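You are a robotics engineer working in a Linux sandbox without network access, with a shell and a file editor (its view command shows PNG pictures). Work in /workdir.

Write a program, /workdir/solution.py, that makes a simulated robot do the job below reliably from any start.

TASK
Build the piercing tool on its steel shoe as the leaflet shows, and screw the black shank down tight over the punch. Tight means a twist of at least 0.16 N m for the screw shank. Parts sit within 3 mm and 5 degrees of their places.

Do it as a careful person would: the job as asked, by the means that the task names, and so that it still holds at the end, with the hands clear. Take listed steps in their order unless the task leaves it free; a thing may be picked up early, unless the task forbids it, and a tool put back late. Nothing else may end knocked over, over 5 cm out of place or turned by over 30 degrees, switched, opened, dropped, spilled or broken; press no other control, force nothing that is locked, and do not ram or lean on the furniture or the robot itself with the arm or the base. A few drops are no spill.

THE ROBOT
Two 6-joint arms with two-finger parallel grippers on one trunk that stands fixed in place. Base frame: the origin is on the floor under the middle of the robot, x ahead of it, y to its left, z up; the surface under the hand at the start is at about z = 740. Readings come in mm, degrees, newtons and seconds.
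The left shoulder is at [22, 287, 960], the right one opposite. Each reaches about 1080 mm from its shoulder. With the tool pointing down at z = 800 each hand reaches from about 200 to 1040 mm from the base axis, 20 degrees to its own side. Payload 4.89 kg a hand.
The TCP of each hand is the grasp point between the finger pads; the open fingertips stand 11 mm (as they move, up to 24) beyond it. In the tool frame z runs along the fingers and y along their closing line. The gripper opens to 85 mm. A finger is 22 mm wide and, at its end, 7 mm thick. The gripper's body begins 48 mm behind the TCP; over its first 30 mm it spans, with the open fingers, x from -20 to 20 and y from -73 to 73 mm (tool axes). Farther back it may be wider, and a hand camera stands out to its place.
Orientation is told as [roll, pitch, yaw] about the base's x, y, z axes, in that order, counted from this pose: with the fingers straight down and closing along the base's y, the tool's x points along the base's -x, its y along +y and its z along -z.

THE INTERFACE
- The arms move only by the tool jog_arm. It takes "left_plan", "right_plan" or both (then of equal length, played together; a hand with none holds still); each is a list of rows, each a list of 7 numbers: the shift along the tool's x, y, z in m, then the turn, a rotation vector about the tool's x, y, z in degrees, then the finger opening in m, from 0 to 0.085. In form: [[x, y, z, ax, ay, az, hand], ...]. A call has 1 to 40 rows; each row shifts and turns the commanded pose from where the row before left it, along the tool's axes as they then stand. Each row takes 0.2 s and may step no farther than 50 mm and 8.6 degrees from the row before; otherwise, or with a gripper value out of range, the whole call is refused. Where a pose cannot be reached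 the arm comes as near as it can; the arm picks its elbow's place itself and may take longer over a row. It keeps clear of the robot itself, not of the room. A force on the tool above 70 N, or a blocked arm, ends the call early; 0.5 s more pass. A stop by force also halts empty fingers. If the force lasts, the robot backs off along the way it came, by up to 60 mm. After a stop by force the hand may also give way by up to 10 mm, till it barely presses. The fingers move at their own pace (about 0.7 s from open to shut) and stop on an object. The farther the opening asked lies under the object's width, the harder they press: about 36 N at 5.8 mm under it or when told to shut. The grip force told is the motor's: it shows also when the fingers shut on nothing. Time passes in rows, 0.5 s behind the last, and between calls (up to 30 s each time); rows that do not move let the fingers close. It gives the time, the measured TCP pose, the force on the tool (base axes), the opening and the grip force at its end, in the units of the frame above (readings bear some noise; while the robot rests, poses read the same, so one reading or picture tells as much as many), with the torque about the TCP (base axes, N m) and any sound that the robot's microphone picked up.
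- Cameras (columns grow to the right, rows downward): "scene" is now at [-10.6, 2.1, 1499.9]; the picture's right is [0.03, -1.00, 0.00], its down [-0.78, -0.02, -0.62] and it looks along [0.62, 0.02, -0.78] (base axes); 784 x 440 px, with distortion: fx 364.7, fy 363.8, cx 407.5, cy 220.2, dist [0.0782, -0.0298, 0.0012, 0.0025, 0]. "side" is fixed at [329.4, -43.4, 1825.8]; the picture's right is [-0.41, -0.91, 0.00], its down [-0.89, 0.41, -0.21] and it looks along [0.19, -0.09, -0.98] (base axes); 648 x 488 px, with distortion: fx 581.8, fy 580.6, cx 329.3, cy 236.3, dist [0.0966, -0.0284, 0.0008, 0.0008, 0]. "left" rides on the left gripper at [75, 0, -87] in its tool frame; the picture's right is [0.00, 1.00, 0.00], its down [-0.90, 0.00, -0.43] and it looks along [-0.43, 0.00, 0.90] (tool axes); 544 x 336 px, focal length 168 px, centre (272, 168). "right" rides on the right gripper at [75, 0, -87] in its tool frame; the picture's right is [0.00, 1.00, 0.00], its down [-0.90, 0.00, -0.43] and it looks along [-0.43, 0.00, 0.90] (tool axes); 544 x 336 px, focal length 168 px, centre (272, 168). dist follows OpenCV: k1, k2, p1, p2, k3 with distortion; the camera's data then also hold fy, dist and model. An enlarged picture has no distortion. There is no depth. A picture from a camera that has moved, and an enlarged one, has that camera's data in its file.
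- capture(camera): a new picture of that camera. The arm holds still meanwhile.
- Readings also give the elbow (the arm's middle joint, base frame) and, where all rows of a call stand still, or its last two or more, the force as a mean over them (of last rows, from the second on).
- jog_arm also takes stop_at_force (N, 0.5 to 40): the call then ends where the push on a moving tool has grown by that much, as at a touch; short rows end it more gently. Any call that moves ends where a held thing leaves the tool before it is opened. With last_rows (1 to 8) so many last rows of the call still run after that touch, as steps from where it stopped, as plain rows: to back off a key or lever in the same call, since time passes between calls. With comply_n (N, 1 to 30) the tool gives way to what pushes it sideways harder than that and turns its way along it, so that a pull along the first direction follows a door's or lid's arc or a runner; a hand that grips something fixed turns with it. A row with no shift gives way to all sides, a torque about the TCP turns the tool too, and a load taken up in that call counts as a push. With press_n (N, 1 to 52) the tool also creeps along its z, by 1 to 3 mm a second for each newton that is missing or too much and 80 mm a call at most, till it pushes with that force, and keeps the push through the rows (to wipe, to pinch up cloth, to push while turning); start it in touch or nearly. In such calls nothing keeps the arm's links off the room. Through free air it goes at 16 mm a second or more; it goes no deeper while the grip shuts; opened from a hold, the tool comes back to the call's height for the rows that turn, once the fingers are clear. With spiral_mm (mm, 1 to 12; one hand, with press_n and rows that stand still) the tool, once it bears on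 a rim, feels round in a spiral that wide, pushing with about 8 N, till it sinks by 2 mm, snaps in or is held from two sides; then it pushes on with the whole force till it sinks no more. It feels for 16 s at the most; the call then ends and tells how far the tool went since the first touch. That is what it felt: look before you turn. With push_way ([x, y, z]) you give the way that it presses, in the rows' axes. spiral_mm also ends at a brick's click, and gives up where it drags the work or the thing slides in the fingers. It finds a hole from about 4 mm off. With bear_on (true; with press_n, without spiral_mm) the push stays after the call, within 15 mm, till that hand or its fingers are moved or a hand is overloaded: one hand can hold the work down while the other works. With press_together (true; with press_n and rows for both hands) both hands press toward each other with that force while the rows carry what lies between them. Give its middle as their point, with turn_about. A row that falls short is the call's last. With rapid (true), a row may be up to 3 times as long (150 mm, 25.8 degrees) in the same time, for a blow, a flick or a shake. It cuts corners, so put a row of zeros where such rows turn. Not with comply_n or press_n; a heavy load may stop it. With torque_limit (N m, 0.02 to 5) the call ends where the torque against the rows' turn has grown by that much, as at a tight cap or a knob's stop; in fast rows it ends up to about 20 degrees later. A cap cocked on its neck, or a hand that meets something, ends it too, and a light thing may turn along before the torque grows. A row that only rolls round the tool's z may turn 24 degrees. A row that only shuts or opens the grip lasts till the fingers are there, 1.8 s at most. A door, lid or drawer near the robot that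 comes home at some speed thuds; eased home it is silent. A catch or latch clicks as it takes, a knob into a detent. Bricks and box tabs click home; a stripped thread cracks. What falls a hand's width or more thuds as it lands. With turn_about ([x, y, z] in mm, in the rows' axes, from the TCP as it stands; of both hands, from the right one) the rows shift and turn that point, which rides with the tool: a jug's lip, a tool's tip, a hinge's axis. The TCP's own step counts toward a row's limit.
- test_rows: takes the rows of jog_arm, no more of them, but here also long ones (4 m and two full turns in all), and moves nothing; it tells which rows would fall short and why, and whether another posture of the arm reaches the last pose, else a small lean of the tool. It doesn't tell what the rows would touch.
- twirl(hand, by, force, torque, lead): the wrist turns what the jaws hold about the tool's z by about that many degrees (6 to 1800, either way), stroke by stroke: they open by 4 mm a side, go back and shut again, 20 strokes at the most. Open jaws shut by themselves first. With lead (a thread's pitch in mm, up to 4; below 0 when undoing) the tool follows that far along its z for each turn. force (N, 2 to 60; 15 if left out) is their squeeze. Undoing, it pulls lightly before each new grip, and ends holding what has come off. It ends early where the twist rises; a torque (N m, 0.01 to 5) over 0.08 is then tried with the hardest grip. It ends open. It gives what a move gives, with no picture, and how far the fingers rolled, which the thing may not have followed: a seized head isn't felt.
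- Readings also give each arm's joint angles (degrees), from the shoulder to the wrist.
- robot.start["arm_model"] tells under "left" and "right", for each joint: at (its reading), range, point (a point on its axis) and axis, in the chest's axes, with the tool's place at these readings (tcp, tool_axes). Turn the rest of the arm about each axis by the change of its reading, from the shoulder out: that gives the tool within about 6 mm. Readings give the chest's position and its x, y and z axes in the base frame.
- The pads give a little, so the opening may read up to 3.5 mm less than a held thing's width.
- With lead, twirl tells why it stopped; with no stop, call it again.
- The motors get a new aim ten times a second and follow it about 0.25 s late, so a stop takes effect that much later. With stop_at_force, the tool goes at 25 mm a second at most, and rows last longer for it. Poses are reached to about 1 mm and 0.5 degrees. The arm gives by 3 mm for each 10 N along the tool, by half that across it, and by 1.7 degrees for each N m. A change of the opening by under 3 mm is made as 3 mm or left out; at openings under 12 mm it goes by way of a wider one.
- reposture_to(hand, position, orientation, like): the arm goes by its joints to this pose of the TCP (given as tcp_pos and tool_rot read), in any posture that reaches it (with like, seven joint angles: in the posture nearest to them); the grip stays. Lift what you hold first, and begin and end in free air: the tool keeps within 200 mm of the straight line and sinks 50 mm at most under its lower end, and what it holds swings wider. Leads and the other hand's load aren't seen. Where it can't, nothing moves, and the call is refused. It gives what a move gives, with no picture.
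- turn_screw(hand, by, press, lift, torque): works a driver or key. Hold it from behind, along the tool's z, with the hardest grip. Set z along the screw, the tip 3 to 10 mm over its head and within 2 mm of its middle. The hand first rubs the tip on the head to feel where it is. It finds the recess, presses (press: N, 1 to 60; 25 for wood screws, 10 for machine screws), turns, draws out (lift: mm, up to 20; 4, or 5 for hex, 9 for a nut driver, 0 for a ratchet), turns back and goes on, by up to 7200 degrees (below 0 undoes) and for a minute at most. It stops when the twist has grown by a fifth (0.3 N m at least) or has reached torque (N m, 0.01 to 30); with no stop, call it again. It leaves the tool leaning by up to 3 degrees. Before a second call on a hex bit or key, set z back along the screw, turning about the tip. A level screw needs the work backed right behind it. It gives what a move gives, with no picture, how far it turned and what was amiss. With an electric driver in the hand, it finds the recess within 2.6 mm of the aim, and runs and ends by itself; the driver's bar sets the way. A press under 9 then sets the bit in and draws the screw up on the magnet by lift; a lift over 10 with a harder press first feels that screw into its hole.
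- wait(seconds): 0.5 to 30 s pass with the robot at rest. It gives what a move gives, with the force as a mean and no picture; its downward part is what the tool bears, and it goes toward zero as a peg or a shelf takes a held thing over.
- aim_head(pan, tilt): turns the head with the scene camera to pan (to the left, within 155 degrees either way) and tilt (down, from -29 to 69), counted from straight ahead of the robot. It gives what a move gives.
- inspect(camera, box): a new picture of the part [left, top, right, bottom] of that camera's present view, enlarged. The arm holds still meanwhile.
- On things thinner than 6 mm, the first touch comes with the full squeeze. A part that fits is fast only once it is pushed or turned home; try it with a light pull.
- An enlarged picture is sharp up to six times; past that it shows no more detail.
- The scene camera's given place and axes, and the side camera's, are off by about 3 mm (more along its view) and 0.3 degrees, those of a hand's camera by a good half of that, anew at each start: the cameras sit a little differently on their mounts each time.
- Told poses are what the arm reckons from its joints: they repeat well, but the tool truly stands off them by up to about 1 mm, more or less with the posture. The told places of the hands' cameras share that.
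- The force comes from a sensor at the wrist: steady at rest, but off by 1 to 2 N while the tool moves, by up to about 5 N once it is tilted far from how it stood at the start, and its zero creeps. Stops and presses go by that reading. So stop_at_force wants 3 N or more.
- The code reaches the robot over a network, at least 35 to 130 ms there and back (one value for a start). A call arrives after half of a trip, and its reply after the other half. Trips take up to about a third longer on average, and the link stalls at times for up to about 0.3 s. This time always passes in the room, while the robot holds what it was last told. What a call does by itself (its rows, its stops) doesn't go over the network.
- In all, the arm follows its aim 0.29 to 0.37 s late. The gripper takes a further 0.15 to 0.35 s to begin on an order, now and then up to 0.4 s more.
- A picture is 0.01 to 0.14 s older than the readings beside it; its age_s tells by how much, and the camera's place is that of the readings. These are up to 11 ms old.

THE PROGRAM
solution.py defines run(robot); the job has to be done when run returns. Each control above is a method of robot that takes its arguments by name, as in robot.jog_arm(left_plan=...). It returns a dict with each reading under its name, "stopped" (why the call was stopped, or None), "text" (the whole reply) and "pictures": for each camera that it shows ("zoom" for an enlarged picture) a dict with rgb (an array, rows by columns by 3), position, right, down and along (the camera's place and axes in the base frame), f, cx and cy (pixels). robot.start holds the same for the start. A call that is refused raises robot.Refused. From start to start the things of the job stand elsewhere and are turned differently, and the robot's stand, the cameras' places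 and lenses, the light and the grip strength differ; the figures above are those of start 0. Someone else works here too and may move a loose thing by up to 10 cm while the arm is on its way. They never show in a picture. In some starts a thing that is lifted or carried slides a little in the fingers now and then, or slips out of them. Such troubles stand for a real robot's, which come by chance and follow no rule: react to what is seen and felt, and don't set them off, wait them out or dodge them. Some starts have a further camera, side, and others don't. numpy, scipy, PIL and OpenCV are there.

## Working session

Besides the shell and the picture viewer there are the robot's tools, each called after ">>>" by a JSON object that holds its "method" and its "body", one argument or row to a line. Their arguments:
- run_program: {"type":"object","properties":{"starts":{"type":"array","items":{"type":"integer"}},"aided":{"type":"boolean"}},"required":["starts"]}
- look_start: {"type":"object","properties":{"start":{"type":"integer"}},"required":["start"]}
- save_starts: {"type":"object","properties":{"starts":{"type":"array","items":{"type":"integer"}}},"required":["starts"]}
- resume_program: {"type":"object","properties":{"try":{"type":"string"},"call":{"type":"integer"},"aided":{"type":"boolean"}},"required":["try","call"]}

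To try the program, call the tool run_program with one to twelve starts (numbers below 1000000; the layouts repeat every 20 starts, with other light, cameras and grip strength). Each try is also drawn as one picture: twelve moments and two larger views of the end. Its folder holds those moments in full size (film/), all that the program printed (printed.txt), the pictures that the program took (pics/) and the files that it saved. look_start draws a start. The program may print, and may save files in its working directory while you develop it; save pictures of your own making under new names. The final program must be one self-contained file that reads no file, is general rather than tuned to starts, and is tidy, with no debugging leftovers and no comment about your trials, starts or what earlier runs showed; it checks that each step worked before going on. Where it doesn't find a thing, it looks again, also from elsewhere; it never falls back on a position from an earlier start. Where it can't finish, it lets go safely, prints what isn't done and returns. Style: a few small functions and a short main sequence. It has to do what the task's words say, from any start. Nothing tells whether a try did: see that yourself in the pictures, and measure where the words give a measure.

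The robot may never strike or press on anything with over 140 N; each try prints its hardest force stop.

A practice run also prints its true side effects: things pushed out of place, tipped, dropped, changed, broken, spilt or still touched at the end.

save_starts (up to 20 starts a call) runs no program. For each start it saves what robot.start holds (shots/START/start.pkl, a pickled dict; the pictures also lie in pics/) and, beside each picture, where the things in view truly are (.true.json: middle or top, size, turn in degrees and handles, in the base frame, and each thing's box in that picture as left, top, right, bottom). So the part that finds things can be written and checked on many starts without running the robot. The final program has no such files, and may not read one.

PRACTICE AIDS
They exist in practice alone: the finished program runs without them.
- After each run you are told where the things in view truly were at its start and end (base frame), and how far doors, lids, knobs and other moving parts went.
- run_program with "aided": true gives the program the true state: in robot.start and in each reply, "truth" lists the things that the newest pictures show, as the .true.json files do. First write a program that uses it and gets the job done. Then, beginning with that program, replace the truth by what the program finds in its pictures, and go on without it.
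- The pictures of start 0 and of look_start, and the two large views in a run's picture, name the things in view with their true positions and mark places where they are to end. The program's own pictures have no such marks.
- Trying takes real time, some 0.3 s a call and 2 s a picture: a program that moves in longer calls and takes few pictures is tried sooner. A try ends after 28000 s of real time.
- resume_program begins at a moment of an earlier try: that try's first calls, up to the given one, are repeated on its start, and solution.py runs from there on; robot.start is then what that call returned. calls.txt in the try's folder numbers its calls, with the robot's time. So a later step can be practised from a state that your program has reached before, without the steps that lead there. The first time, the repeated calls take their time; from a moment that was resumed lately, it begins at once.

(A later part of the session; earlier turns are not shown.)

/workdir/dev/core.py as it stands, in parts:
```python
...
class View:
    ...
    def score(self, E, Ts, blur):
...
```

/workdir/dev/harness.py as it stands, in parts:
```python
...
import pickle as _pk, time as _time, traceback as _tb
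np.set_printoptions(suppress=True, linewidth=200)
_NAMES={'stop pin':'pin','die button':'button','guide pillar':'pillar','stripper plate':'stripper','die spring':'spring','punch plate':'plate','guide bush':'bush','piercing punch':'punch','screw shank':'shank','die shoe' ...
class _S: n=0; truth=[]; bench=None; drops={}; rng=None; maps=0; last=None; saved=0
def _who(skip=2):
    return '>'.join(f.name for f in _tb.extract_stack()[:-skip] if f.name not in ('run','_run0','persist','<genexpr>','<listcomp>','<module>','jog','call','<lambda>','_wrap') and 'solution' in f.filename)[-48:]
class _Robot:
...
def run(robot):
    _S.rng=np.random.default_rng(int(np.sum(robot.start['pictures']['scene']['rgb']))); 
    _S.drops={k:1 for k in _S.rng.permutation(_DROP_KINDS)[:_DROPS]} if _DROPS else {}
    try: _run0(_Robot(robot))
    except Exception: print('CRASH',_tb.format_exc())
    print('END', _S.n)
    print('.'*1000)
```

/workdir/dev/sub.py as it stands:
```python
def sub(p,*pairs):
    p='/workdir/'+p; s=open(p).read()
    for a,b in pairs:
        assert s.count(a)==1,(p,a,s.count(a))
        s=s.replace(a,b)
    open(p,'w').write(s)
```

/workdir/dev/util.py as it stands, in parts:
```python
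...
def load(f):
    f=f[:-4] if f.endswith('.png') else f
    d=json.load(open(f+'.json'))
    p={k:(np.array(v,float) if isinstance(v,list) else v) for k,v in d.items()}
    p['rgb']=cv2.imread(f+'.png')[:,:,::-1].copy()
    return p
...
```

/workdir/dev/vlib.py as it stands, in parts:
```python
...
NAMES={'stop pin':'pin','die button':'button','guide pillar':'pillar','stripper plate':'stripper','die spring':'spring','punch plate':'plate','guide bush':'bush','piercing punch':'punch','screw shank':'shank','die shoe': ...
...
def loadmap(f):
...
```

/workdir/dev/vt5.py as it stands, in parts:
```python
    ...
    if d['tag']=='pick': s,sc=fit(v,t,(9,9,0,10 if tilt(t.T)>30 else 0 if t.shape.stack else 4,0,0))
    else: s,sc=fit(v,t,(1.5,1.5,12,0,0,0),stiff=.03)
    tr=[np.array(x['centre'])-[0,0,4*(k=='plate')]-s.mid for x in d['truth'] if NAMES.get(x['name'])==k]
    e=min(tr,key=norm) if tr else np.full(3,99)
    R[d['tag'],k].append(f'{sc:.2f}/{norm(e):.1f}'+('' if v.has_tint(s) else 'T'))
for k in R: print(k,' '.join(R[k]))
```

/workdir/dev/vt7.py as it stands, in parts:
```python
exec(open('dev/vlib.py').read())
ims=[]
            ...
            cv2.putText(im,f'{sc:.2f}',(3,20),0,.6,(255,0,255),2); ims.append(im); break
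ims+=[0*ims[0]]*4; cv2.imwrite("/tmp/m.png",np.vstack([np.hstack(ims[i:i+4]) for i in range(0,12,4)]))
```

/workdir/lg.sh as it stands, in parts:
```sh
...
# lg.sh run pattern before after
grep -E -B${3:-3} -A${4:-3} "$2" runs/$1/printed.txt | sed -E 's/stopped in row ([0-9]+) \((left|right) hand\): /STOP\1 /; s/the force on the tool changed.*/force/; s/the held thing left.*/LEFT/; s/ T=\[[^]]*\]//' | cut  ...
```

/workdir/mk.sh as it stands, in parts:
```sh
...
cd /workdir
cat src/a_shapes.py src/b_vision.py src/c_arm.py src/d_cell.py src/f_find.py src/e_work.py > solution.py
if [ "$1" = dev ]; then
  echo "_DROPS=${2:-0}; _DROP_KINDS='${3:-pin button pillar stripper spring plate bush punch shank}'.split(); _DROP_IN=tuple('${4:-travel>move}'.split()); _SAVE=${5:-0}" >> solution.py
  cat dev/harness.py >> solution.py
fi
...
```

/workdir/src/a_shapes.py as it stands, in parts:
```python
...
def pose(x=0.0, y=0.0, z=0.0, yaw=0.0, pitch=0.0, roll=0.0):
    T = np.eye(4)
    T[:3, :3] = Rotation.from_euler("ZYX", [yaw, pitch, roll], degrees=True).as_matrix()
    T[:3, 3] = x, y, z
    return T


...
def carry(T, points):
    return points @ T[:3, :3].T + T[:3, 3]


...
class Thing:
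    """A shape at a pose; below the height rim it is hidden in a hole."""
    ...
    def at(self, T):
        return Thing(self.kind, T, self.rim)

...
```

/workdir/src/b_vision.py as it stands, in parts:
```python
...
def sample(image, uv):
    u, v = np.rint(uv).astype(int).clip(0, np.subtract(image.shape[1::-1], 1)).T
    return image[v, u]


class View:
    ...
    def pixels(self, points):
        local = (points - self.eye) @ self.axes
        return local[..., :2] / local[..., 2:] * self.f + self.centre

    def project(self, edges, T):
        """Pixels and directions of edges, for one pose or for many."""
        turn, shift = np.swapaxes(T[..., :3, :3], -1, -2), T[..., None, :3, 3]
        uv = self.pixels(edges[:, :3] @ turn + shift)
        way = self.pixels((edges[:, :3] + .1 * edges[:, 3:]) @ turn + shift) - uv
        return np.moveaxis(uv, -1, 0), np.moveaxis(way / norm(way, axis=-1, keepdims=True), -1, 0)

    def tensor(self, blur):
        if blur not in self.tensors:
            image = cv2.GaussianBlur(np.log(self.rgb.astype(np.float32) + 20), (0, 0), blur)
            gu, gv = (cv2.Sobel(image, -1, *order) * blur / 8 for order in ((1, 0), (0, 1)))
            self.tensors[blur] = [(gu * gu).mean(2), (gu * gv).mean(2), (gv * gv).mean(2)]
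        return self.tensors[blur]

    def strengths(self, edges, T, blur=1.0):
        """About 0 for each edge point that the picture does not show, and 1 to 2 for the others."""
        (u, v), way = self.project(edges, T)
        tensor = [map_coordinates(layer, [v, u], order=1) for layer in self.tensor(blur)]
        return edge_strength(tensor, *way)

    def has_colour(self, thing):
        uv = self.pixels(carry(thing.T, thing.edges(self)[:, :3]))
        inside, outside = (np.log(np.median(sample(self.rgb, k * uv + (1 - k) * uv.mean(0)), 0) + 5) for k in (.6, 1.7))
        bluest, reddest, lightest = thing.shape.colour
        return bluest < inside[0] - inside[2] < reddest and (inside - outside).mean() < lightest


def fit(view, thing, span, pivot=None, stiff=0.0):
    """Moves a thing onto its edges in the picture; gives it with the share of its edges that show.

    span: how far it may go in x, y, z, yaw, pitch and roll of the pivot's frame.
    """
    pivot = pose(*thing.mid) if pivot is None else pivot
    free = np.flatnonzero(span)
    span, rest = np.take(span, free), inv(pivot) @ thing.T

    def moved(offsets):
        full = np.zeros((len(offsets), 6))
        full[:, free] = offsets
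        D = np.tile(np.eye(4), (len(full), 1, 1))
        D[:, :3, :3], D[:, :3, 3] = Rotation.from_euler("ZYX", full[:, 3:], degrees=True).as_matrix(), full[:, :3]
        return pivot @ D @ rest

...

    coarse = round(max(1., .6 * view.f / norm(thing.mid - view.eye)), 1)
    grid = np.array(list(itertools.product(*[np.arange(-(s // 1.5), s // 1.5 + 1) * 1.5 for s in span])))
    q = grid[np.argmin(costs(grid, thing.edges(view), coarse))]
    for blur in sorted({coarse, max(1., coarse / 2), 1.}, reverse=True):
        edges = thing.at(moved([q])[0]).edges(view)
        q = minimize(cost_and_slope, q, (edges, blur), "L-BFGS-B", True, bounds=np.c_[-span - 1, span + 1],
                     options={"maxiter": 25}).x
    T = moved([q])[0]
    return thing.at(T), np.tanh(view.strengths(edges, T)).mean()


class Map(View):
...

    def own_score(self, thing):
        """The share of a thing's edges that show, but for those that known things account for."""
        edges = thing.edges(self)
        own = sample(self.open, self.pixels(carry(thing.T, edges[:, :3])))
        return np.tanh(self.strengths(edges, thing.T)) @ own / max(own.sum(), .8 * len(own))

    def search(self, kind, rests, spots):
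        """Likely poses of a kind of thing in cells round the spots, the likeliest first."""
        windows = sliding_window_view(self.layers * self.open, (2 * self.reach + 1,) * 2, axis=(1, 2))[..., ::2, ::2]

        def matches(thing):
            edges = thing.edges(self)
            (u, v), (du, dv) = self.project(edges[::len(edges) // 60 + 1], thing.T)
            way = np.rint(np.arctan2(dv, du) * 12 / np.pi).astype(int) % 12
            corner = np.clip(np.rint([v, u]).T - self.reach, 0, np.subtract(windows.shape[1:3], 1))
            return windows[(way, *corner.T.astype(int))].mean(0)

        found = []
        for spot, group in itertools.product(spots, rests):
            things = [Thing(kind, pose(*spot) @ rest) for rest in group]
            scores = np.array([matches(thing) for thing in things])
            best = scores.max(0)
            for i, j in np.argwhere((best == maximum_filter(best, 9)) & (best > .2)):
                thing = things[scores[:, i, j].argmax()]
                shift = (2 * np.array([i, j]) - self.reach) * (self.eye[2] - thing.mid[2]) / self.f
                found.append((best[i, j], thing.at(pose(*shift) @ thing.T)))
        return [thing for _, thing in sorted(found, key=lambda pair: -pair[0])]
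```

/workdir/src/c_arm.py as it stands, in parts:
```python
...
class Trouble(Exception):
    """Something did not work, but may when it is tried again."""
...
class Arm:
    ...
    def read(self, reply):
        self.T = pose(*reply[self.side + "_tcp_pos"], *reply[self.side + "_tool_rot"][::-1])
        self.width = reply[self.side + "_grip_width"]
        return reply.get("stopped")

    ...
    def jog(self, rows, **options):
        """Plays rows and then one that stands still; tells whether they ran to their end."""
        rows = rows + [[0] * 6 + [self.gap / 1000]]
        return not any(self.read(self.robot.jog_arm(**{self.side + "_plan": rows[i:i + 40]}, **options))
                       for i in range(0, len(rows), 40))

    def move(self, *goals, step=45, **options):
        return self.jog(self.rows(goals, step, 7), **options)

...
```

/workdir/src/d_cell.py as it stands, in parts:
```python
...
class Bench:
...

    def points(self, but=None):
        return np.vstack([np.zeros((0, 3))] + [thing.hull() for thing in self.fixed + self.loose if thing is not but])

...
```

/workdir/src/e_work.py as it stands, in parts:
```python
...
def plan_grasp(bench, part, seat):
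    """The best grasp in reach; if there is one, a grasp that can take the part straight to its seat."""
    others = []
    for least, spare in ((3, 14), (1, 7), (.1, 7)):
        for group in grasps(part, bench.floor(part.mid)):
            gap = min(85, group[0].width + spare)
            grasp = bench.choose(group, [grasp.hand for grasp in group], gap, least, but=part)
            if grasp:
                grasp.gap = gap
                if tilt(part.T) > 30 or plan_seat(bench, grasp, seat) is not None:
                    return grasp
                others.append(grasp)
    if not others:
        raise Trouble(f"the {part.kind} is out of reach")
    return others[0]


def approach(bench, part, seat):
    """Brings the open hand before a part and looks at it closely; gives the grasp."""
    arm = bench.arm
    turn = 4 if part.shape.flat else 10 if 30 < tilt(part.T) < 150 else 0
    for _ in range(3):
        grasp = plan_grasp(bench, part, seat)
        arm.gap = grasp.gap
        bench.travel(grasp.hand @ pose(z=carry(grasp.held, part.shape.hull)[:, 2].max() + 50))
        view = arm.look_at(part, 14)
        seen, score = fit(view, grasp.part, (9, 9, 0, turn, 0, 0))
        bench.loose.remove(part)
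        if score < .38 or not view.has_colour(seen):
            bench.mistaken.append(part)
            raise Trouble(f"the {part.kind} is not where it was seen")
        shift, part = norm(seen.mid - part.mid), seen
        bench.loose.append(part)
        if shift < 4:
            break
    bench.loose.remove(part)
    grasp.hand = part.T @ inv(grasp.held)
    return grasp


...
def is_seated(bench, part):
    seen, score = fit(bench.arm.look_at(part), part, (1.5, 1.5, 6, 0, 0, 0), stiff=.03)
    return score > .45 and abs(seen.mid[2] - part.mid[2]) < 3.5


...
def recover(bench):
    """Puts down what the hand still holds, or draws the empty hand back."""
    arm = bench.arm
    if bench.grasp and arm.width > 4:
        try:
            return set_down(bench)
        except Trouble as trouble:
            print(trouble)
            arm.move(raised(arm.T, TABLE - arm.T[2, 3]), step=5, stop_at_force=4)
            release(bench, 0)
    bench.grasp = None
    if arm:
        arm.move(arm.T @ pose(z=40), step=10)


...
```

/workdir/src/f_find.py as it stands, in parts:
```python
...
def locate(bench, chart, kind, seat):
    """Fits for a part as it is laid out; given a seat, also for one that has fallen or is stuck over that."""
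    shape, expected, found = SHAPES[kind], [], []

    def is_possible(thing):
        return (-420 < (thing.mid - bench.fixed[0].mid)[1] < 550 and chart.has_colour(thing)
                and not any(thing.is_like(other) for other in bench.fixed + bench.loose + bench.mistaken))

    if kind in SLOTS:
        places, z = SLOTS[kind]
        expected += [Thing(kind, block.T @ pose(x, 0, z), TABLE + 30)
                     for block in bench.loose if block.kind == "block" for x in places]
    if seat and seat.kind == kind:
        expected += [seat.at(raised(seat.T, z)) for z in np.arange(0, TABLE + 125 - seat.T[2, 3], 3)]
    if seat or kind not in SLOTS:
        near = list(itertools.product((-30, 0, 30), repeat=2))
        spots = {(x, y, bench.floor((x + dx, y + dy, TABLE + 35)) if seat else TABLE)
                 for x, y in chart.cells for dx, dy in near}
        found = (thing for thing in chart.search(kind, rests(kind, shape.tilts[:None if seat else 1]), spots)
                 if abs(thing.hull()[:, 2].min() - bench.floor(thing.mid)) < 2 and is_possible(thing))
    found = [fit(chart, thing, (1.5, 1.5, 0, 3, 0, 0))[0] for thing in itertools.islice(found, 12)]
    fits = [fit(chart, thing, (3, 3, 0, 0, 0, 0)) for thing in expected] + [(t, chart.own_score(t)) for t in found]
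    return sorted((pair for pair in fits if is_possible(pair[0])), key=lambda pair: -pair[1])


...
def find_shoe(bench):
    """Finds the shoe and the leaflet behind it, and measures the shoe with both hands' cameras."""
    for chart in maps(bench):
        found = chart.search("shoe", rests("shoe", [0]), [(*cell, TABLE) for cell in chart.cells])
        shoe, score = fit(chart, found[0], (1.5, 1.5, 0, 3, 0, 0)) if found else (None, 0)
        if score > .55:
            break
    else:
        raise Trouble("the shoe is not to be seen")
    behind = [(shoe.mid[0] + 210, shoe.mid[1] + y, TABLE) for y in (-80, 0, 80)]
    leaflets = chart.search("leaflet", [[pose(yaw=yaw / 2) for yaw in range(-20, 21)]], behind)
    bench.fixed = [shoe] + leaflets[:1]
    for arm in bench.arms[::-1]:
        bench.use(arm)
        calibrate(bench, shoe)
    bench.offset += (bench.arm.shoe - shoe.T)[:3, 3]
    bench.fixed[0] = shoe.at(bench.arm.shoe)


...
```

```bash
cd /workdir && python3 - <<'EOF'
exec(open('dev/sub.py').read())
sub('src/b_vision.py',
('''    def has_colour(self''','''    def score(self, thing, blur=1.0, counted=None):
        """The share of a thing's edges that show, taken in the direction in which it is least."""
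        edges, ways = thing.edges(self), np.arange(6) * np.pi / 6
        uv, way = self.project(edges, thing.T)
        weights = (np.c_[np.cos(ways), np.sin(ways)] @ way) ** 2
        kept = weights if counted is None else weights * sample(counted, uv.T)
        shown = kept @ np.tanh(self.strengths(edges, thing.T, blur))
        return (shown / np.maximum(kept.sum(1), .8 * weights.sum(1) + 1e-9)).min()

    def has_colour(self'''),
('''    T = moved([q])[0]
    return thing.at(T), np.tanh(view.strengths(edges, T)).mean()
''','''    thing = thing.at(moved([q])[0])
    return thing, view.score(thing)
'''),
('''    def own_score(self, thing):
        """The share of a thing's edges that show, but for those that known things account for."""
        edges = thing.edges(self)
        own = sample(self.open, self.pixels(carry(thing.T, edges[:, :3])))
        return np.tanh(self.strengths(edges, thing.T)) @ own / max(own.sum(), .8 * len(own))

''',''),
('''                found.append((best[i, j], thing.at(pose(*shift) @ thing.T)))
        return [thing for _, thing in sorted(found, key=lambda pair: -pair[0])]
''','''                found.append((best[i, j], thing.at(pose(*shift) @ thing.T)))
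        found = [thing for _, thing in sorted(found, key=lambda pair: -pair[0])[:1000]]
        return sorted(found, key=lambda thing: -self.score(thing, 1.6, self.open))
'''),
("Moves a thing onto its edges in the picture; gives it with the share of its edges that show.","Moves a thing onto its edges in the picture; gives it with its score."))
sub('src/f_find.py',("[(t, chart.own_score(t)) for t in found]","[(t, chart.score(t, 1., chart.open)) for t in found]"),
('''    leaflets = chart.search("leaflet", [[pose(yaw=yaw / 2) for yaw in range(-20, 21)]], behind)
    bench.fixed = [shoe] + leaflets[:1]''','''    leaflets = chart.search("leaflet", [[pose(yaw=yaw / 2) for yaw in range(-20, 21)]], behind)
    bench.fixed = [shoe] + leaflets[:1]'''))
sub('src/e_work.py',
('''    if not others:
        raise Trouble(f"the {part.kind} is out of reach")
''','''    if not others:
        bench.doubt(part, "is out of reach")
'''),
('''        bench.loose.remove(part)
        if score < .38 or not view.has_colour(seen):
            bench.mistaken.append(part)
            raise Trouble(f"the {part.kind} is not where it was seen")
        shift, part = norm(seen.mid - part.mid), seen
        bench.loose.append(part)
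''','''        if score < .3 or not view.has_colour(seen):
            bench.doubt(part, "is not where it was seen")
        bench.loose[bench.loose.index(part)] = seen
        shift, part = norm(seen.mid - part.mid), seen
'''),
('''    arm = bench.arm
    if bench.grasp and arm.width > 4:
        try:''','''    arm = bench.arm
    if bench.grasp and arm.jog([]) and arm.width > 4:
        try:'''),
('''    if arm:
        arm.move(arm.T @ pose(z=40), step=10)''','''    if arm and arm.T[2, 3] < 950:
        arm.move(arm.T @ pose(z=40), step=10)'''),
("return score > .45 and","return score > .35 and"))
sub('src/d_cell.py',('''    def points(self''','''    def doubt(self, part, why):
        self.loose.remove(part)
        self.mistaken.append(part)
        raise Trouble(f"the {part.kind} {why}")

    def points(self'''))
sub('dev/harness.py',("np.set_printoptions(suppress=True, linewidth=200)\n","np.set_printoptions(suppress=True, linewidth=200)\n_LOG=open('log.txt','w'); _print=print\ndef print(*a): _print(*a,file=_LOG,flush=True)\n"),
("    print('.'*1000)\n","    _print(sum('TROUBLE' in l for l in open('log.txt')),'troubles;',[l.strip() for l in open('log.txt') if l.startswith(('not done','CRASH'))])\n"),
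("[-48:]","[-40:]"),("'_wrap')","'_wrap','build_in')"))
EOF
sed -i 's#runs/$1/printed.txt#runs/$1/log.txt#' lg.sh; python3 dev/vt5.py 2>/dev/null | head -0; sed -i 's/v.has_tint/v.has_colour/; s/(1.5,1.5,12,0,0,0)/(1.5,1.5,6,0,0,0)/' dev/vt5.py; python3 dev/vt5.py 2>/dev/null; ./mk.sh dev 4 "" "" 0
```

```text
('pick', 'pin') 0.78/1.2 0.79/0.1 0.82/0.3 0.73/1.6 0.74/1.9 0.84/0.5
('pick', 'button') 0.69/0.6 0.77/0.7 0.82/0.4 0.71/0.5 0.65/1.4 0.71/0.8
('pick', 'pillar') 0.66/0.5 0.60/1.0 0.63/1.1 0.62/1.2 0.65/1.3 0.58/1.2 0.69/0.6 0.67/0.6 0.68/1.3 0.63/1.0 0.66/1.6 0.63/1.5 0.66/0.8 0.63/0.7
('pick', 'stripper') 0.85/0.3 0.83/0.2 0.81/0.6 0.86/0.9 0.87/1.2 0.87/0.5 0.86/0.5 0.87/0.5 0.85/0.6 0.85/0.6 0.86/0.6
('pick', 'spring') 0.84/0.7 0.86/0.3 0.79/0.7 0.83/1.0 0.79/0.3 0.86/1.1 0.85/1.5 0.84/1.4 0.83/2.0 0.80/1.6 0.80/1.0 0.80/0.5
('pick', 'plate') 0.85/0.0 0.90/0.5 0.86/0.8 0.03/46.4 0.90/0.2 0.87/0.1 0.90/0.7
('pick', 'bush') 0.77/0.7 0.78/0.9 0.78/0.7 0.79/0.7 0.79/1.2 0.80/0.8 0.80/0.6 0.87/0.5 0.81/0.6 0.82/0.8 0.78/0.6 0.83/0.8 0.85/0.9
('pick', 'punch') 0.80/0.5 0.79/0.7 0.80/0.2 0.75/1.2 0.75/1.7 0.79/0.1
('pick', 'shank') 0.46/0.9 0.66/0.9 0.72/0.2 0.41/0.5 0.19/2.0 0.19/1.2 0.21/2.8 0.20/1.4 0.17/3.0 0.53/0.3 0.69/1.1 0.73/0.7 0.43/0.7 0.59/0.8 0.69/0.7 0.41/2.4 0.05/1.8 0.04/1.9 0.04/1.7 0.04/2.1 0.05/2.1 0.46/1.4 0.64/0.8 0.67/0.8
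('placed', 'pin') 0.71/0.6 0.76/0.3 0.79/0.7 0.69/1.2 0.67/1.9
('placed', 'button') 0.83/1.7 0.81/1.5 0.83/1.7 0.85/1.3 0.84/2.4
('placed', 'pillar') 0.58/1.0 0.68/1.0 0.65/1.1 0.69/0.8 0.76/0.9 0.74/0.9 0.67/0.8 0.75/1.2 0.65/2.0 0.69/1.9 0.64/0.8 0.76/0.8
('placed', 'stripper') 0.50/0.4 0.52/0.8 0.45/1.3 0.50/1.9 0.46/2.2
('placed', 'spring') 0.51/0.4 0.47/0.7 0.50/0.8 0.52/0.9 0.45/0.9 0.51/0.6 0.41/1.4 0.49/0.8 0.51/1.3 0.47/1.2 0.19/26.4T 0.20/25.7T
('placed', 'plate') 0.69/0.3 0.69/0.6 0.68/0.7 0.66/0.6 0.66/0.4 0.03/25.9
('placed', 'bush') 0.59/1.0 0.62/0.8 0.68/1.2 0.67/0.9 0.65/1.2 0.63/0.5 0.63/1.1 0.65/0.7 0.59/0.9 0.55/1.1 0.35/7.8 0.03/25.3T
('placed', 'punch') 0.82/0.3 0.81/0.6 0.81/1.1 0.81/1.3 0.84/2.3 -0.13/29.9T
('placed', 'shank') 0.64/1.6 0.62/1.2 0.74/1.4 0.19/19.3
997 solution.py
```

>>> {"method": "run_program", "body": {
  "starts": [43,26,27,28],
  "aided": true
}}

```text
start 43: the program ran to its end; ended at 1699 s after 592 calls; force stops 0; side effects: none; picture: runs/014_start43/film.png
truly, at the start (base frame, mm): die button middle [616.0, 431.0, 752.0], turned -77.0 degrees; stop pin middle [683.0, 141.0, 775.0], turned -97.0 degrees; stripper plate middle [539.0, 257.0, 746.0], turned 111.0 degrees; guide pillar middle [698.0, 266.0, 802.0], turned -97.0 degrees; die spring middle [436.0, 143.0, 756.0], turned -166.0 degrees; guide bush middle [411.0, 16.0, 751.0], turned -101.0 degrees; guide pillar middle [693.0, 224.0, 802.0], turned -97.0 degrees; die spring middle [401.0, 276.0, 756.0], turned 113.0 degrees; guide bush middle [769.0, -216.0, 751.0], turned -75.0 degrees; punch plate middle [623.0, -188.0, 751.0], turned -144.0 degrees; piercing punch middle [688.0, 183.0, 783.0], turned -97.0 degrees; screw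 shank middle [494.0, 132.0, 757.0], turned 159.0 degrees; die shoe middle [585.0, 75.0, 753.0], turned -90.0 degrees; pillar block middle [690.0, 204.0, 755.0], turned -97.0 degrees; barrel nut middle [625.0, -385.0, 768.0], turned -90.0 degrees; leaflet middle [900.0, 16.0, 873.0], turned -90.0 degrees
truly, at the end (base frame, mm): die button middle [585.0, 75.0, 767.0], turned -72.0 degrees; stop pin middle [616.0, 49.0, 766.0], turned -150.0 degrees; stripper plate middle [539.0, 257.0, 746.0], turned 111.0 degrees; guide pillar middle [585.0, 20.0, 801.0], turned -90.0 degrees; die spring middle [436.0, 143.0, 756.0], turned -166.0 degrees; guide bush middle [411.0, 16.0, 751.0], turned -101.0 degrees; guide pillar middle [646.0, 236.0, 769.0], turned -108.0 degrees; die spring middle [401.0, 276.0, 756.0], turned 113.0 degrees; guide bush middle [769.0, -216.0, 751.0], turned -75.0 degrees; punch plate middle [623.0, -188.0, 751.0], turned -144.0 degrees; piercing punch middle [688.0, 183.0, 783.0], turned -97.0 degrees; screw shank middle [494.0, 132.0, 757.0], turned 159.0 degrees; core pin middle [515.0, 789.0, 779.0], turned -90.0 degrees; clamp ring middle [415.0, 855.0, 748.0], turned -70.0 degrees; pin block middle [515.0, 810.0, 753.0], turned -90.0 degrees; scrap tray middle [530.0, -795.0, 754.0], turned -90.0 degrees
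solution.py:709: UserWarning: Gimbal lock detected. Setting third angle to zero since it is not possible to uniquely determine all angles.
  seen, score = fit(view, grasp.part, (9, 9, 0, turn, 0, 0))
14 troubles; ['not done: pillar, stripper, spring, spring, plate, bush, bush, punch, shank']

start 26: the program ran to its end; ended at 1824 s after 1019 calls; force stops 0; side effects: none; picture: runs/014_start26/film.png
truly, at the start (base frame, mm): die button middle [773.0, 193.0, 752.0], turned -128.0 degrees; stop pin middle [713.0, 266.0, 775.0], turned -108.0 degrees; stripper plate middle [448.0, 243.0, 746.0], turned 77.0 degrees; guide pillar middle [753.0, 386.0, 802.0], turned -108.0 degrees; die spring middle [780.0, 67.0, 756.0], turned 108.0 degrees; guide bush middle [509.0, -57.0, 751.0], turned 5.0 degrees; guide pillar middle [740.0, 346.0, 802.0], turned -108.0 degrees; die spring middle [596.0, 211.0, 756.0], turned -134.0 degrees; guide bush middle [776.0, -43.0, 751.0], turned 125.0 degrees; punch plate middle [642.0, -227.0, 751.0], turned -50.0 degrees; piercing punch middle [727.0, 306.0, 783.0], turned -108.0 degrees; screw shank middle [684.0, -97.0, 757.0], turned -154.0 degrees; pillar block middle [733.0, 326.0, 755.0], turned -108.0 degrees; die shoe middle [685.0, 75.0, 753.0], turned -90.0 degrees; stripper spring middle [635.0, -395.0, 752.0], turned -90.0 degrees; barrel nut middle [725.0, -385.0, 768.0], turned -90.0 degrees
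truly, at the end (base frame, mm): die button middle [685.0, 75.0, 767.0], turned -116.0 degrees; stop pin middle [716.0, 49.0, 766.0], turned -116.0 degrees; stripper plate middle [685.0, 76.0, 785.0], turned 90.0 degrees; guide pillar middle [685.0, 21.0, 802.0], turned -106.0 degrees; die spring middle [685.0, 22.0, 807.0], turned -115.0 degrees; guide bush middle [509.0, -57.0, 751.0], turned 5.0 degrees; guide pillar middle [685.0, 130.0, 802.0], turned 1.0 degrees; die spring middle [685.0, 130.0, 807.0], turned -137.0 degrees; guide bush middle [776.0, -43.0, 751.0], turned 125.0 degrees; punch plate middle [607.0, 14.0, 751.0], turned 103.0 degrees; piercing punch middle [727.0, 306.0, 783.0], turned -108.0 degrees; screw shank middle [684.0, -97.0, 757.0], turned -154.0 degrees; clamp ring middle [515.0, 855.0, 748.0], turned -70.0 degrees; core pin middle [615.0, 789.0, 779.0], turned -90.0 degrees; flanged casing middle [515.0, 980.0, 757.0], turned -90.0 degrees; pin block middle [615.0, 810.0, 753.0], turned -90.0 degrees
solution.py:709: UserWarning: Gimbal lock detected. Setting third angle to zero since it is not possible to uniquely determine all angles.
  seen, score = fit(view, grasp.part, (9, 9, 0, turn, 0, 0))
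28 troubles; ['not done: plate, bush, bush, punch, shank']

start 27: the program ran to its end; ended at 1040 s after 542 calls; force stops 0; side effects: none; picture: runs/014_start27/film.png
truly, at the start (base frame, mm): die button middle [717.0, 301.0, 752.0], turned 138.0 degrees; stop pin middle [787.0, 104.0, 775.0], turned -94.0 degrees; stripper plate middle [678.0, 132.0, 746.0], turned 82.0 degrees; guide pillar middle [796.0, 230.0, 802.0], turned -94.0 degrees; die spring middle [595.0, 131.0, 756.0], turned -86.0 degrees; guide bush middle [539.0, -2.0, 751.0], turned -40.0 degrees; guide pillar middle [793.0, 188.0, 802.0], turned -94.0 degrees; die spring middle [768.0, -35.0, 756.0], turned -169.0 degrees; guide bush middle [533.0, -140.0, 751.0], turned -41.0 degrees; punch plate middle [670.0, -349.0, 751.0], turned -20.0 degrees; piercing punch middle [790.0, 146.0, 783.0], turned -94.0 degrees; screw shank middle [772.0, -143.0, 757.0], turned -100.0 degrees; die shoe middle [635.0, -75.0, 753.0], turned -90.0 degrees; pillar block middle [792.0, 167.0, 755.0], turned -94.0 degrees; core pin middle [565.0, 639.0, 779.0], turned -90.0 degrees
truly, at the end (base frame, mm): die button middle [635.0, -78.0, 773.0], turned 153.0 degrees; stop pin middle [666.0, -101.0, 766.0], turned -130.0 degrees; stripper plate middle [678.0, 132.0, 746.0], turned 82.0 degrees; guide pillar middle [796.0, 230.0, 802.0], turned -94.0 degrees; die spring middle [595.0, 131.0, 756.0], turned -86.0 degrees; guide bush middle [539.0, -2.0, 751.0], turned -40.0 degrees; guide pillar middle [793.0, 188.0, 802.0], turned -94.0 degrees; die spring middle [768.0, -35.0, 756.0], turned -169.0 degrees; guide bush middle [533.0, -140.0, 751.0], turned -41.0 degrees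; punch plate middle [670.0, -349.0, 751.0], turned -20.0 degrees; piercing punch middle [790.0, 146.0, 783.0], turned -94.0 degrees; screw shank middle [772.0, -143.0, 757.0], turned -100.0 degrees; flanged casing middle [465.0, 830.0, 757.0], turned -90.0 degrees; clamp ring middle [465.0, 705.0, 748.0], turned -70.0 degrees; scrap tray middle [580.0, -945.0, 754.0], turned -90.0 degrees; core pin middle [565.0, 639.0, 779.0], turned -90.0 degrees
solution.py:709: UserWarning: Gimbal lock detected. Setting third angle to zero since it is not possible to uniquely determine all angles.
  seen, score = fit(view, grasp.part, (9, 9, 0, turn, 0, 0))
12 troubles; ['not done: button, pillar, pillar, stripper, spring, spring, plate, bush, bush, punch, shank']

start 28: the program ran to its end; ended at 1006 s after 472 calls; force stops 0; side effects: none; picture: runs/014_start28/film.png
truly, at the start (base frame, mm): die button middle [801.0, -208.0, 752.0], turned -73.0 degrees; stop pin middle [798.0, 91.0, 775.0], turned -95.0 degrees; stripper plate middle [547.0, 21.0, 746.0], turned -179.0 degrees; guide pillar middle [809.0, 217.0, 802.0], turned -95.0 degrees; die spring middle [611.0, 294.0, 756.0], turned 15.0 degrees; guide bush middle [838.0, -35.0, 751.0], turned -53.0 degrees; guide pillar middle [805.0, 175.0, 802.0], turned -95.0 degrees; die spring middle [650.0, 141.0, 756.0], turned 90.0 degrees; guide bush middle [833.0, -272.0, 751.0], turned 140.0 degrees; punch plate middle [623.0, -257.0, 751.0], turned -166.0 degrees; piercing punch middle [802.0, 133.0, 783.0], turned -95.0 degrees; screw shank middle [521.0, -115.0, 757.0], turned -144.0 degrees; pillar block middle [804.0, 154.0, 755.0], turned -95.0 degrees; die shoe middle [685.0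, -75.0, 753.0], turned -90.0 degrees; barrel nut middle [725.0, -535.0, 768.0], turned -90.0 degrees; stripper spring middle [635.0, -545.0, 752.0], turned -90.0 degrees
truly, at the end (base frame, mm): die button middle [685.0, -75.0, 767.0], turned -74.0 degrees; stop pin middle [716.0, -101.0, 766.0], turned -150.0 degrees; stripper plate middle [685.0, -75.0, 785.0], turned -89.0 degrees; guide pillar middle [685.0, -20.0, 802.0], turned -91.0 degrees; die spring middle [685.0, -20.0, 807.0], turned 17.0 degrees; guide bush middle [685.0, -130.0, 836.0], turned 155.0 degrees; guide pillar middle [685.0, -130.0, 802.0], turned -135.0 degrees; die spring middle [685.0, -130.0, 807.0], turned 61.0 degrees; guide bush middle [686.0, -20.0, 835.0], turned 144.0 degrees; punch plate middle [685.0, -75.0, 834.0], turned -91.0 degrees; piercing punch middle [685.0, -75.0, 820.0], turned -124.0 degrees; screw shank middle [685.0, -75.0, 861.0], turned -91.0 degrees; flanged casing middle [515.0, 830.0, 757.0], turned -90.0 degrees; clamp ring middle [515.0, 705.0, 748.0], turned -70.0 degrees; scrap tray middle [630.0, -945.0, 754.0], turned -90.0 degrees; core pin middle [615.0, 639.0, 779.0], turned -90.0 degrees
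solution.py:709: UserWarning: Gimbal lock detected. Setting third angle to zero since it is not possible to uniquely determine all angles.
  seen, score = fit(view, grasp.part, (9, 9, 0, turn, 0, 0))
4 troubles; []
```

```bash
cd /workdir && cat > st.sh <<'EOF'
#!/bin/bash
# st.sh RUN [from] [count] : story of the troubles
awk '/^===== /{if(!b)b=1} b' runs/$1/log.txt | grep -E "INJECT|TROUBLE|MATCH|CRASH|not done|FIT#[0-9]+ (approach|is_seated).*(WRONG| 0\.[0-3][0-9] \[)|^=====" | sed -E 's/<run_path>.Trouble: //; s/ +/ /g' | awk '/^=====/{h=$0;next} {if(h){print h;h=""} print}' | tail -n +${2:-1} | head -${3:-40} | cut -c1-165
EOF
chmod +x st.sh; for s in 43 26 27 28; do echo "######## $s"; ./st.sh 014_start$s 1 26; done
```

```text
######## 43
===== button #70
INJECT drop button row 1/18
TROUBLE the arm was stopped on its way
===== button #84
 MATCH shank 0.37 [621 400 758] 90 | 0.36 [615 408 758] 90 | 0.34 [488 127 758] 90 | 0.33 [489 144 757] 102 err=[-126.5 -268.1 -1. ] tilt=102 WRONG
 MATCH button 0.86 [614 402 752] 0 | 0.55 [633 413 754] 90 | 0.34 [524 129 754] 90 | 0.27 [595 388 752] 0 err=[0.5 2.5 0. ] tilt=0
 MATCH shank 0.17 [ 672 -135 772] 90 | 0.01 [655 159 764] 180 | -0.01 [634 151 758] 90 | -0.03 [667 98 757] 102 NONE
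 MATCH shank 0.47 [494 127 757] 102 | 0.36 [493 132 758] 90 | 0.21 [484 141 757] 102 | 0.19 [484 146 757] 102 err=[0.3 5. 0. ] tilt=102
===== pillar #120
INJECT drop pillar row 0/17
TROUBLE the arm was stopped on its way
===== pillar #133
 MATCH shank 0.36 [488 127 758] 90 | 0.32 [489 145 757] 102 | 0.25 [467 128 764] 180 | 0.23 [481 103 757] 102 err=[ 5.8 5.1 -1. ] tilt=102 WRONG
 MATCH pillar 0.46 [680 162 748] 90 | 0.39 [269 503 748] 90 | 0.32 [ 536 -255 748] 90 | 0.32 [278 501 748] 90 err=[-34.1 73.7 21. ] tilt=114 WRONG
 MATCH shank -0.04 [633 143 758] 90 NONE
 MATCH shank 0.40 [493 127 757] 102 | 0.28 [493 132 758] 90 | 0.22 [514 128 757] 102 | 0.20 [512 132 758] 90 err=[0.8 4.9 0. ] tilt=102
 MATCH shank NONE
 MATCH shank 0.22 [480 157 764] 180 | 0.17 [504 140 764] 0 | 0.14 [515 135 757] 102 | 0.12 [522 134 758] 90 NONE
 MATCH shank 0.05 [ 938 -230 758] 90 | 0.02 [ 901 -209 764] 0 | -0.00 [ 920 -233 764] 180 | -0.02 [ 587 -232 772] 90 NONE
 MATCH shank 0.24 [ 558 -229 757] 102 | 0.05 [ 671 -198 757] 102 | -0.00 [ 674 -213 764] 180 | -0.01 [ 571 -231 772] 90 NONE
 MATCH shank 0.37 [488 127 758] 90 | 0.35 [494 130 757] 102 | 0.32 [489 146 757] 102 | 0.25 [467 128 764] 180 err=[ 5.5 5.2 -1. ] tilt=102 WRONG
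TROUBLE the pillar is out of reach
===== pillar #173
 MATCH shank 0.36 [488 127 758] 90 | 0.32 [489 145 757] 102 | 0.21 [495 105 758] 90 | 0.21 [548 197 769] 102 err=[ 5.8 5.3 -1. ] tilt=102 WRONG
 MATCH pillar 0.34 [270 503 748] 90 | 0.32 [ 535 -256 748] 90 | 0.31 [ 603 -256 748] 90 | 0.29 [ 692 -255 748] 90 err=[ 376.3 -266.9 21. ] tilt=114 WRONG
 MATCH shank 0.13 [564 190 758] 90 | 0.11 [576 187 764] 180 | 0.08 [659 116 758] 90 NONE
######## 26
===== pin #41
INJECT drop pin row 1/14
TROUBLE the arm was stopped on its way
===== pin #56
 MATCH pin 0.69 [713 265 775] 0 | 0.29 [284 369 745] 90 | 0.26 [640 147 745] 90 | 0.23 [ 661 -286 745] 90 err=[0.4 1.7 0. ] tilt=0
===== button #89
INJECT drop button row 7/9
TROUBLE the arm was stopped on its way
===== button #103
 MATCH button 0.61 [681 78 773] 0 | 0.53 [687 78 767] 0 | 0.52 [677 79 777] 0 | 0.48 [701 82 752] 0 err=[ 2.7 -0.9 0. ] tilt=17
TROUBLE the button is not in its seat
===== button #136
 MATCH button 0.82 [683 74 770] 0 | 0.46 [677 73 777] 0 | 0.44 [701 75 752] 0 | 0.41 [721 77 754] 90 err=[-0.2 1.1 2. ] tilt=11
TROUBLE the button is not in its seat
===== button #169
 MATCH button 0.80 [681 74 773] 0 | 0.79 [686 74 767] 0 | 0.41 [676 73 777] 0 | 0.39 [701 76 752] 0 err=[ 3.5 1.4 -2. ] tilt=9
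===== pillar #201
INJECT drop pillar row 15/20
TROUBLE the arm was stopped on its way
===== pillar #215
 MATCH pillar 0.39 [803 96 748] 90 | 0.32 [ 506 -133 748] 90 | 0.30 [644 34 748] 90 | 0.28 [ 696 -239 748] 90 err=[-31.5 -4. 15. ] tilt=106 WRONG
 MATCH pillar 0.58 [685 15 802] 0 | 0.56 [685 15 808] 0 | 0.50 [773 96 748] 90 | 0.50 [685 15 814] 0 err=[ 85.6 77.1 -38.5] tilt=106 WRONG
 FIT#233 approach pillar 0.13 [678.8 19.1 745. -0.3 0. 0. ] moved=[-6.5 4.2 0. ] err=[ 92.2 72.9 -38.5] tilt=106 WRONG
TROUBLE the pillar is not where it was seen
===== pillar #234
 MATCH pillar 0.41 [803 96 748] 90 | 0.38 [269 509 748] 90 | 0.35 [795 93 748] 90 | 0.34 [ 504 -134 748] 90 err=[-31.8 -4. 15. ] tilt=106 WRONG
######## 27
===== pin #41
INJECT drop pin row 10/14
TROUBLE the arm was stopped on its way
===== pin #57
 MATCH pin 0.68 [707 -79 755] 0 | 0.67 [683 -76 780] 0 | 0.62 [717 -80 745] 90 | 0.40 [594 -4 745] 90 err=[-24.6 3.6 25. ] tilt=0 WRONG
 FIT#72 approach pin 0.06 [697.1 -85.7 740. -3. 0. 0. ] moved=[-9.6 -7.1 0. ] err=[-15.1 10.7 25. ] tilt=0 WRONG
TROUBLE the pin is not where it was seen
===== pin #73
 MATCH pin 0.66 [683 -76 780] 0 | 0.58 [717 -80 745] 90 | 0.39 [594 -3 745] 90 | 0.20 [ 764 -164 755] 0 err=[-0.8 1.3 0. ] tilt=0
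===== button #105
INJECT drop button row 15/19
TROUBLE the arm was stopped on its way
===== button #121
 MATCH button 0.31 [632 -80 778] 90 | 0.29 [631 -82 778] 90 | 0.28 [ 661 -346 768] 90 | 0.26 [ 674 -353 754] 90 err=[ 2.7 1.9 -5.5] tilt=54 WRONG
 MATCH button 0.35 [639 -72 800] 0 | 0.34 [637 -73 770] 0 | 0.31 [639 -73 794] 0 | 0.29 [638 -72 776] 0 err=[ -4.3 -5.8 -27. ] tilt=54 WRONG
 MATCH button 0.27 [671 40 752] 0 | 0.22 [529 -6 752] 0 | 0.21 [634 -75 767] 0 | 0.20 [631 -73 773] 0 NONE
 MATCH button 0.37 [956 262 754] 90 | 0.30 [956 383 754] 90 | 0.27 [942 264 752] 0 | 0.24 [955 359 752] 0 err=[-321.2 -340. 19.5] tilt=54 WRONG
 MATCH button 0.26 [674 382 754] 90 | 0.24 [673 262 754] 90 | 0.24 [657 356 752] 0 | 0.23 [672 358 752] 0 NONE
 MATCH button 0.48 [637 -79 770] 0 | 0.34 [638 -80 776] 0 | 0.31 [638 -80 782] 0 | 0.27 [ 767 -171 752] 0 err=[-2.2 0.9 3. ] tilt=54
 FIT#153 approach button 0.16 [631.9 -74.1 758. 0.2 0. 0. ] moved=[-5.3 4.8 0. ] err=[ 3.1 -3.9 3. ] tilt=54
TROUBLE the button is not where it was seen
===== button #154
 MATCH button 0.31 [631 -82 778] 90 | 0.27 [531 -9 754] 90 | 0.26 [764 268 754] 90 | 0.25 [633 -79 778] 90 err=[ 4.2 3.9 -5.5] tilt=54 WRONG
 MATCH button 0.36 [639 -72 800] 0 | 0.33 [638 -72 773] 0 | 0.32 [638 -73 794] 0 | 0.32 [637 -73 767] 0 err=[ -4.2 -5.8 -27. ] tilt=54 WRONG
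 MATCH button 0.24 [530 -6 752] 0 | 0.24 [670 39 752] 0 | 0.22 [634 -78 778] 90 | 0.19 [658 38 752] 0 NONE
 MATCH button 0.26 [942 263 752] 0 | 0.22 [950 263 752] 0 | 0.21 [588 264 754] 90 | 0.19 [956 384 754] 90 NONE
######## 28
===== spring #151
INJECT drop spring row 8/16
TROUBLE the arm was stopped on its way
===== spring #165
 MATCH shank 0.27 [572 98 764] 180 | 0.25 [ 494 -119 764] 0 | 0.25 [ 522 -115 757] 102 | 0.22 [249 282 757] 102 NONE
 MATCH spring 0.88 [613 105 756] 0 | 0.58 [614 105 755] 90 | 0.55 [609 104 755] 90 | 0.46 [642 111 755] 90 err=[-0.5 -0.3 0. ] tilt=0
 MATCH shank 0.21 [799 75 758] 90 | 0.15 [791 74 788] 90 | 0.12 [834 -45 758] 90 | 0.11 [623 90 764] 0 NONE
 MATCH shank 0.58 [ 523 -115 757] 102 | 0.36 [ 520 -111 757] 102 | 0.26 [300 58 764] 180 | 0.24 [297 -57 764] 0 err=[-1.7 0.4 0. ] tilt=102
===== plate #224
INJECT drop plate row 6/17
TROUBLE the arm was stopped on its way
===== plate #240
 MATCH plate 0.79 [ 650 -212 747] 0 | 0.28 [ 658 -139 772] 0 | 0.26 [ 682 -145 747] 0 | 0.26 [ 591 -282 747] 0 err=[-1.2 0.9 0. ] tilt=0
 MATCH shank 0.26 [ 522 -115 757] 102 | 0.26 [ 495 -119 764] 0 | 0.21 [ 508 -135 758] 90 | 0.21 [264 288 757] 102 NONE
 MATCH shank 0.20 [799 74 758] 90 | 0.13 [833 -44 757] 102 | 0.08 [675 -64 757] 102 | 0.04 [ 682 -120 783] 90 NONE
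 MATCH shank 0.58 [ 523 -116 757] 102 | 0.37 [ 520 -111 757] 102 | 0.28 [299 57 764] 0 | 0.26 [298 -57 764] 0 err=[-1.8 0.7 0. ] tilt=102
===== bush #280
INJECT drop bush row 11/14
TROUBLE the arm was stopped on its way
===== bush #294
 MATCH shank 0.27 [ 522 -115 757] 102 | 0.24 [ 495 -119 764] 0 | 0.23 [264 288 757] 102 | 0.20 [ 516 -100 764] 0 NONE
 MATCH bush 0.43 [ 861 -123 755] 90 | 0.42 [ 852 -121 754] 73 | 0.35 [ 850 -122 755] 90 | 0.34 [ 852 -122 755] 90 err=[-2.9 2.7 0. ] tilt=90
 MATCH shank 0.19 [ 847 -116 764] 0 | 0.18 [ 844 -114 764] 180 | 0.17 [799 79 758] 90 | 0.15 [ 852 -123 757] 102 NONE
 MATCH shank 0.58 [ 523 -116 757] 102 | 0.37 [ 520 -111 757] 102 | 0.28 [299 57 764] 0 | 0.24 [298 -57 764] 0 err=[-2.1 0.7 0. ] tilt=102
===== punch #382
INJECT drop punch row 5/15
```

```bash
cd /workdir && ./st.sh 014_start26 1 400 | grep -A14 "INJECT drop plate" | cut -c1-150; ls runs/014_start{43,26,27}/map*.pkl | wc -l; cat > dev/vt8.py <<'EOF'
exec(open('dev/vlib.py').read())
ims=[]
for run,n,kind in (('43',133,'pillar'),('26',215,'pillar'),('26',103,'button'),('27',121,'button'),('26',700,'plate'),('28',294,'bush')):
    fs=sorted(glob.glob(f'runs/014_start{run}/map*.pkl'))
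    f=next(f for f in fs if int(f[-8:-4])>n and len(pickle.load(open(f,'rb'))['views'])==4)
    m,d=loadmap(f); m0,_=loadmap(fs[0]) 
    t=max((t for t in d['truth'] if NAMES.get(t['name'])==kind),key=lambda t:t['tilt']); print(f,t)
    c=m.pixels(np.array(t['centre'])).astype(int)
    ims.append(cv2.resize(np.ascontiguousarray(m.rgb[c[1]-100:c[1]+100,c[0]-100:c[0]+100,::-1][::-1,::-1]),None,fx=2,fy=2,interpolation=cv2.INTER_CUBIC))
cv2.imwrite('/tmp/m.png',np.vstack([np.hstack(ims[:3]),np.hstack(ims[3:])]))
th=Thing('pillar',pose(600,0,760,0,80)); E=th.edges(m); T=np.tile(th.T,(2000,1,1)); m.tensor(1.)
t0=time.time(); m.strengths(E,T); print(len(E),(time.time()-t0)/len(E)/2000*1e9,'ns'); t0=time.time(); [th.edges(m) for _ in range(100)]; print((time.time()-t0)*10,'ms')
EOF
python3 dev/vt8.py
```

```text
INJECT drop plate row 19/26
TROUBLE the arm was stopped on its way
===== plate #673
 MATCH plate 0.88 [607 13 747] 0 | 0.35 [613 -41 747] 0 | 0.29 [674 -42 747] 0 | 0.27 [638 99 747] 0 err=[0.1 1.1 0. ] tilt=0
TROUBLE the plate is out of reach
===== plate #683
 MATCH plate 0.37 [612 -41 747] 0 | 0.29 [674 -41 747] 0 | 0.27 [638 99 747] 0 | 0.24 [673 -33 747] 0 err=[-5.1 54.8 0. ] tilt=0 WRONG
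 MATCH plate 0.33 [620 -39 747] 0 | 0.31 [597 66 747] 0 | 0.27 [641 37 747] 0 | 0.26 [644 28 772] 0 err=[-13.4 53.2 0. ] tilt=0 WRONG
 MATCH plate 0.36 [646 87 747] 0 | 0.33 [674 -41 747] 0 | 0.32 [617 -40 747] 0 | 0.29 [593 65 747] 0 err=[-39.2 -72.8 0. ] tilt=0 WRONG
 MATCH plate 0.27 [647 113 772] 0 | 0.25 [644 90 747] 0 | 0.20 [636 126 772] 0 | 0.20 [626 112 747] 0 NONE
 MATCH plate 0.21 [620 113 747] 0 | 0.19 [641 93 747] 0 | 0.17 [591 120 747] 0 | 0.15 [606 119 747] 0 NONE
 MATCH plate 0.22 [ 726 -338 747] 0 | 0.22 [ 708 -343 747] 0 | 0.20 [ 741 -338 747] 0 | 0.18 [ 746 -340 747] 0 NONE
 MATCH plate 0.17 [ 632 -313 747] 0 | 0.16 [ 651 -342 747] 0 | 0.14 [ 629 -336 747] 0 | 0.12 [ 629 -331 747] 0 NONE
 MATCH plate 0.36 [612 -41 747] 0 | 0.28 [674 -43 747] 0 | 0.25 [588 65 747] 0 | 0.24 [674 -38 747] 0 err=[-5. 54.9 0. ] tilt=0 WRONG
 FIT#728 approach plate 0.22 [618.2 -44.9 740. -89.1 0. 0. ] moved=[ 6.2 -4. 0. ] err=[-11.2 58.9 0. ] tilt=0 WRONG
272
runs/014_start43/map0142.pkl {'name': 'guide pillar', 'centre': [646.0, 236.0, 769.0], 'size': [16.0, 16.0, 113.0], 'yaw': -108.0, 'tilt': 114, 'foot_top_z': [737.0, 801.0]}
runs/014_start26/map0224.pkl {'name': 'guide pillar', 'centre': [771.0, 92.0, 763.0], 'size': [16.0, 16.0, 113.0], 'yaw': -82.0, 'tilt': 106, 'foot_top_z': [738.0, 787.0]}
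runs/014_start26/map0112.pkl {'name': 'die button', 'centre': [684.0, 77.0, 773.0], 'size': [27.0, 27.0, 24.0], 'yaw': -122.0, 'tilt': 17, 'foot_top_z': [756.0, 790.0]}
runs/014_start27/map0130.pkl {'name': 'die button', 'centre': [635.0, -78.0, 773.0], 'size': [27.0, 27.0, 24.0], 'yaw': 153.0, 'tilt': 54, 'foot_top_z': [751.0, 796.0]}
runs/014_start26/map0722.pkl {'name': 'punch plate', 'centre': [607.0, 14.0, 751.0], 'size': [148.0, 44.0, 22.0], 'yaw': 103.0, 'tilt': 0, 'foot_top_z': [740.0, 762.0]}
runs/014_start28/map0303.pkl {'name': 'guide bush', 'centre': [858.0, -120.0, 755.0], 'size': [30.0, 30.0, 23.0], 'yaw': -175.0, 'tilt': 90, 'foot_top_z': [735.0, 775.0]}
144 333.1237369113498 ns
0.4994344711303711 ms
```

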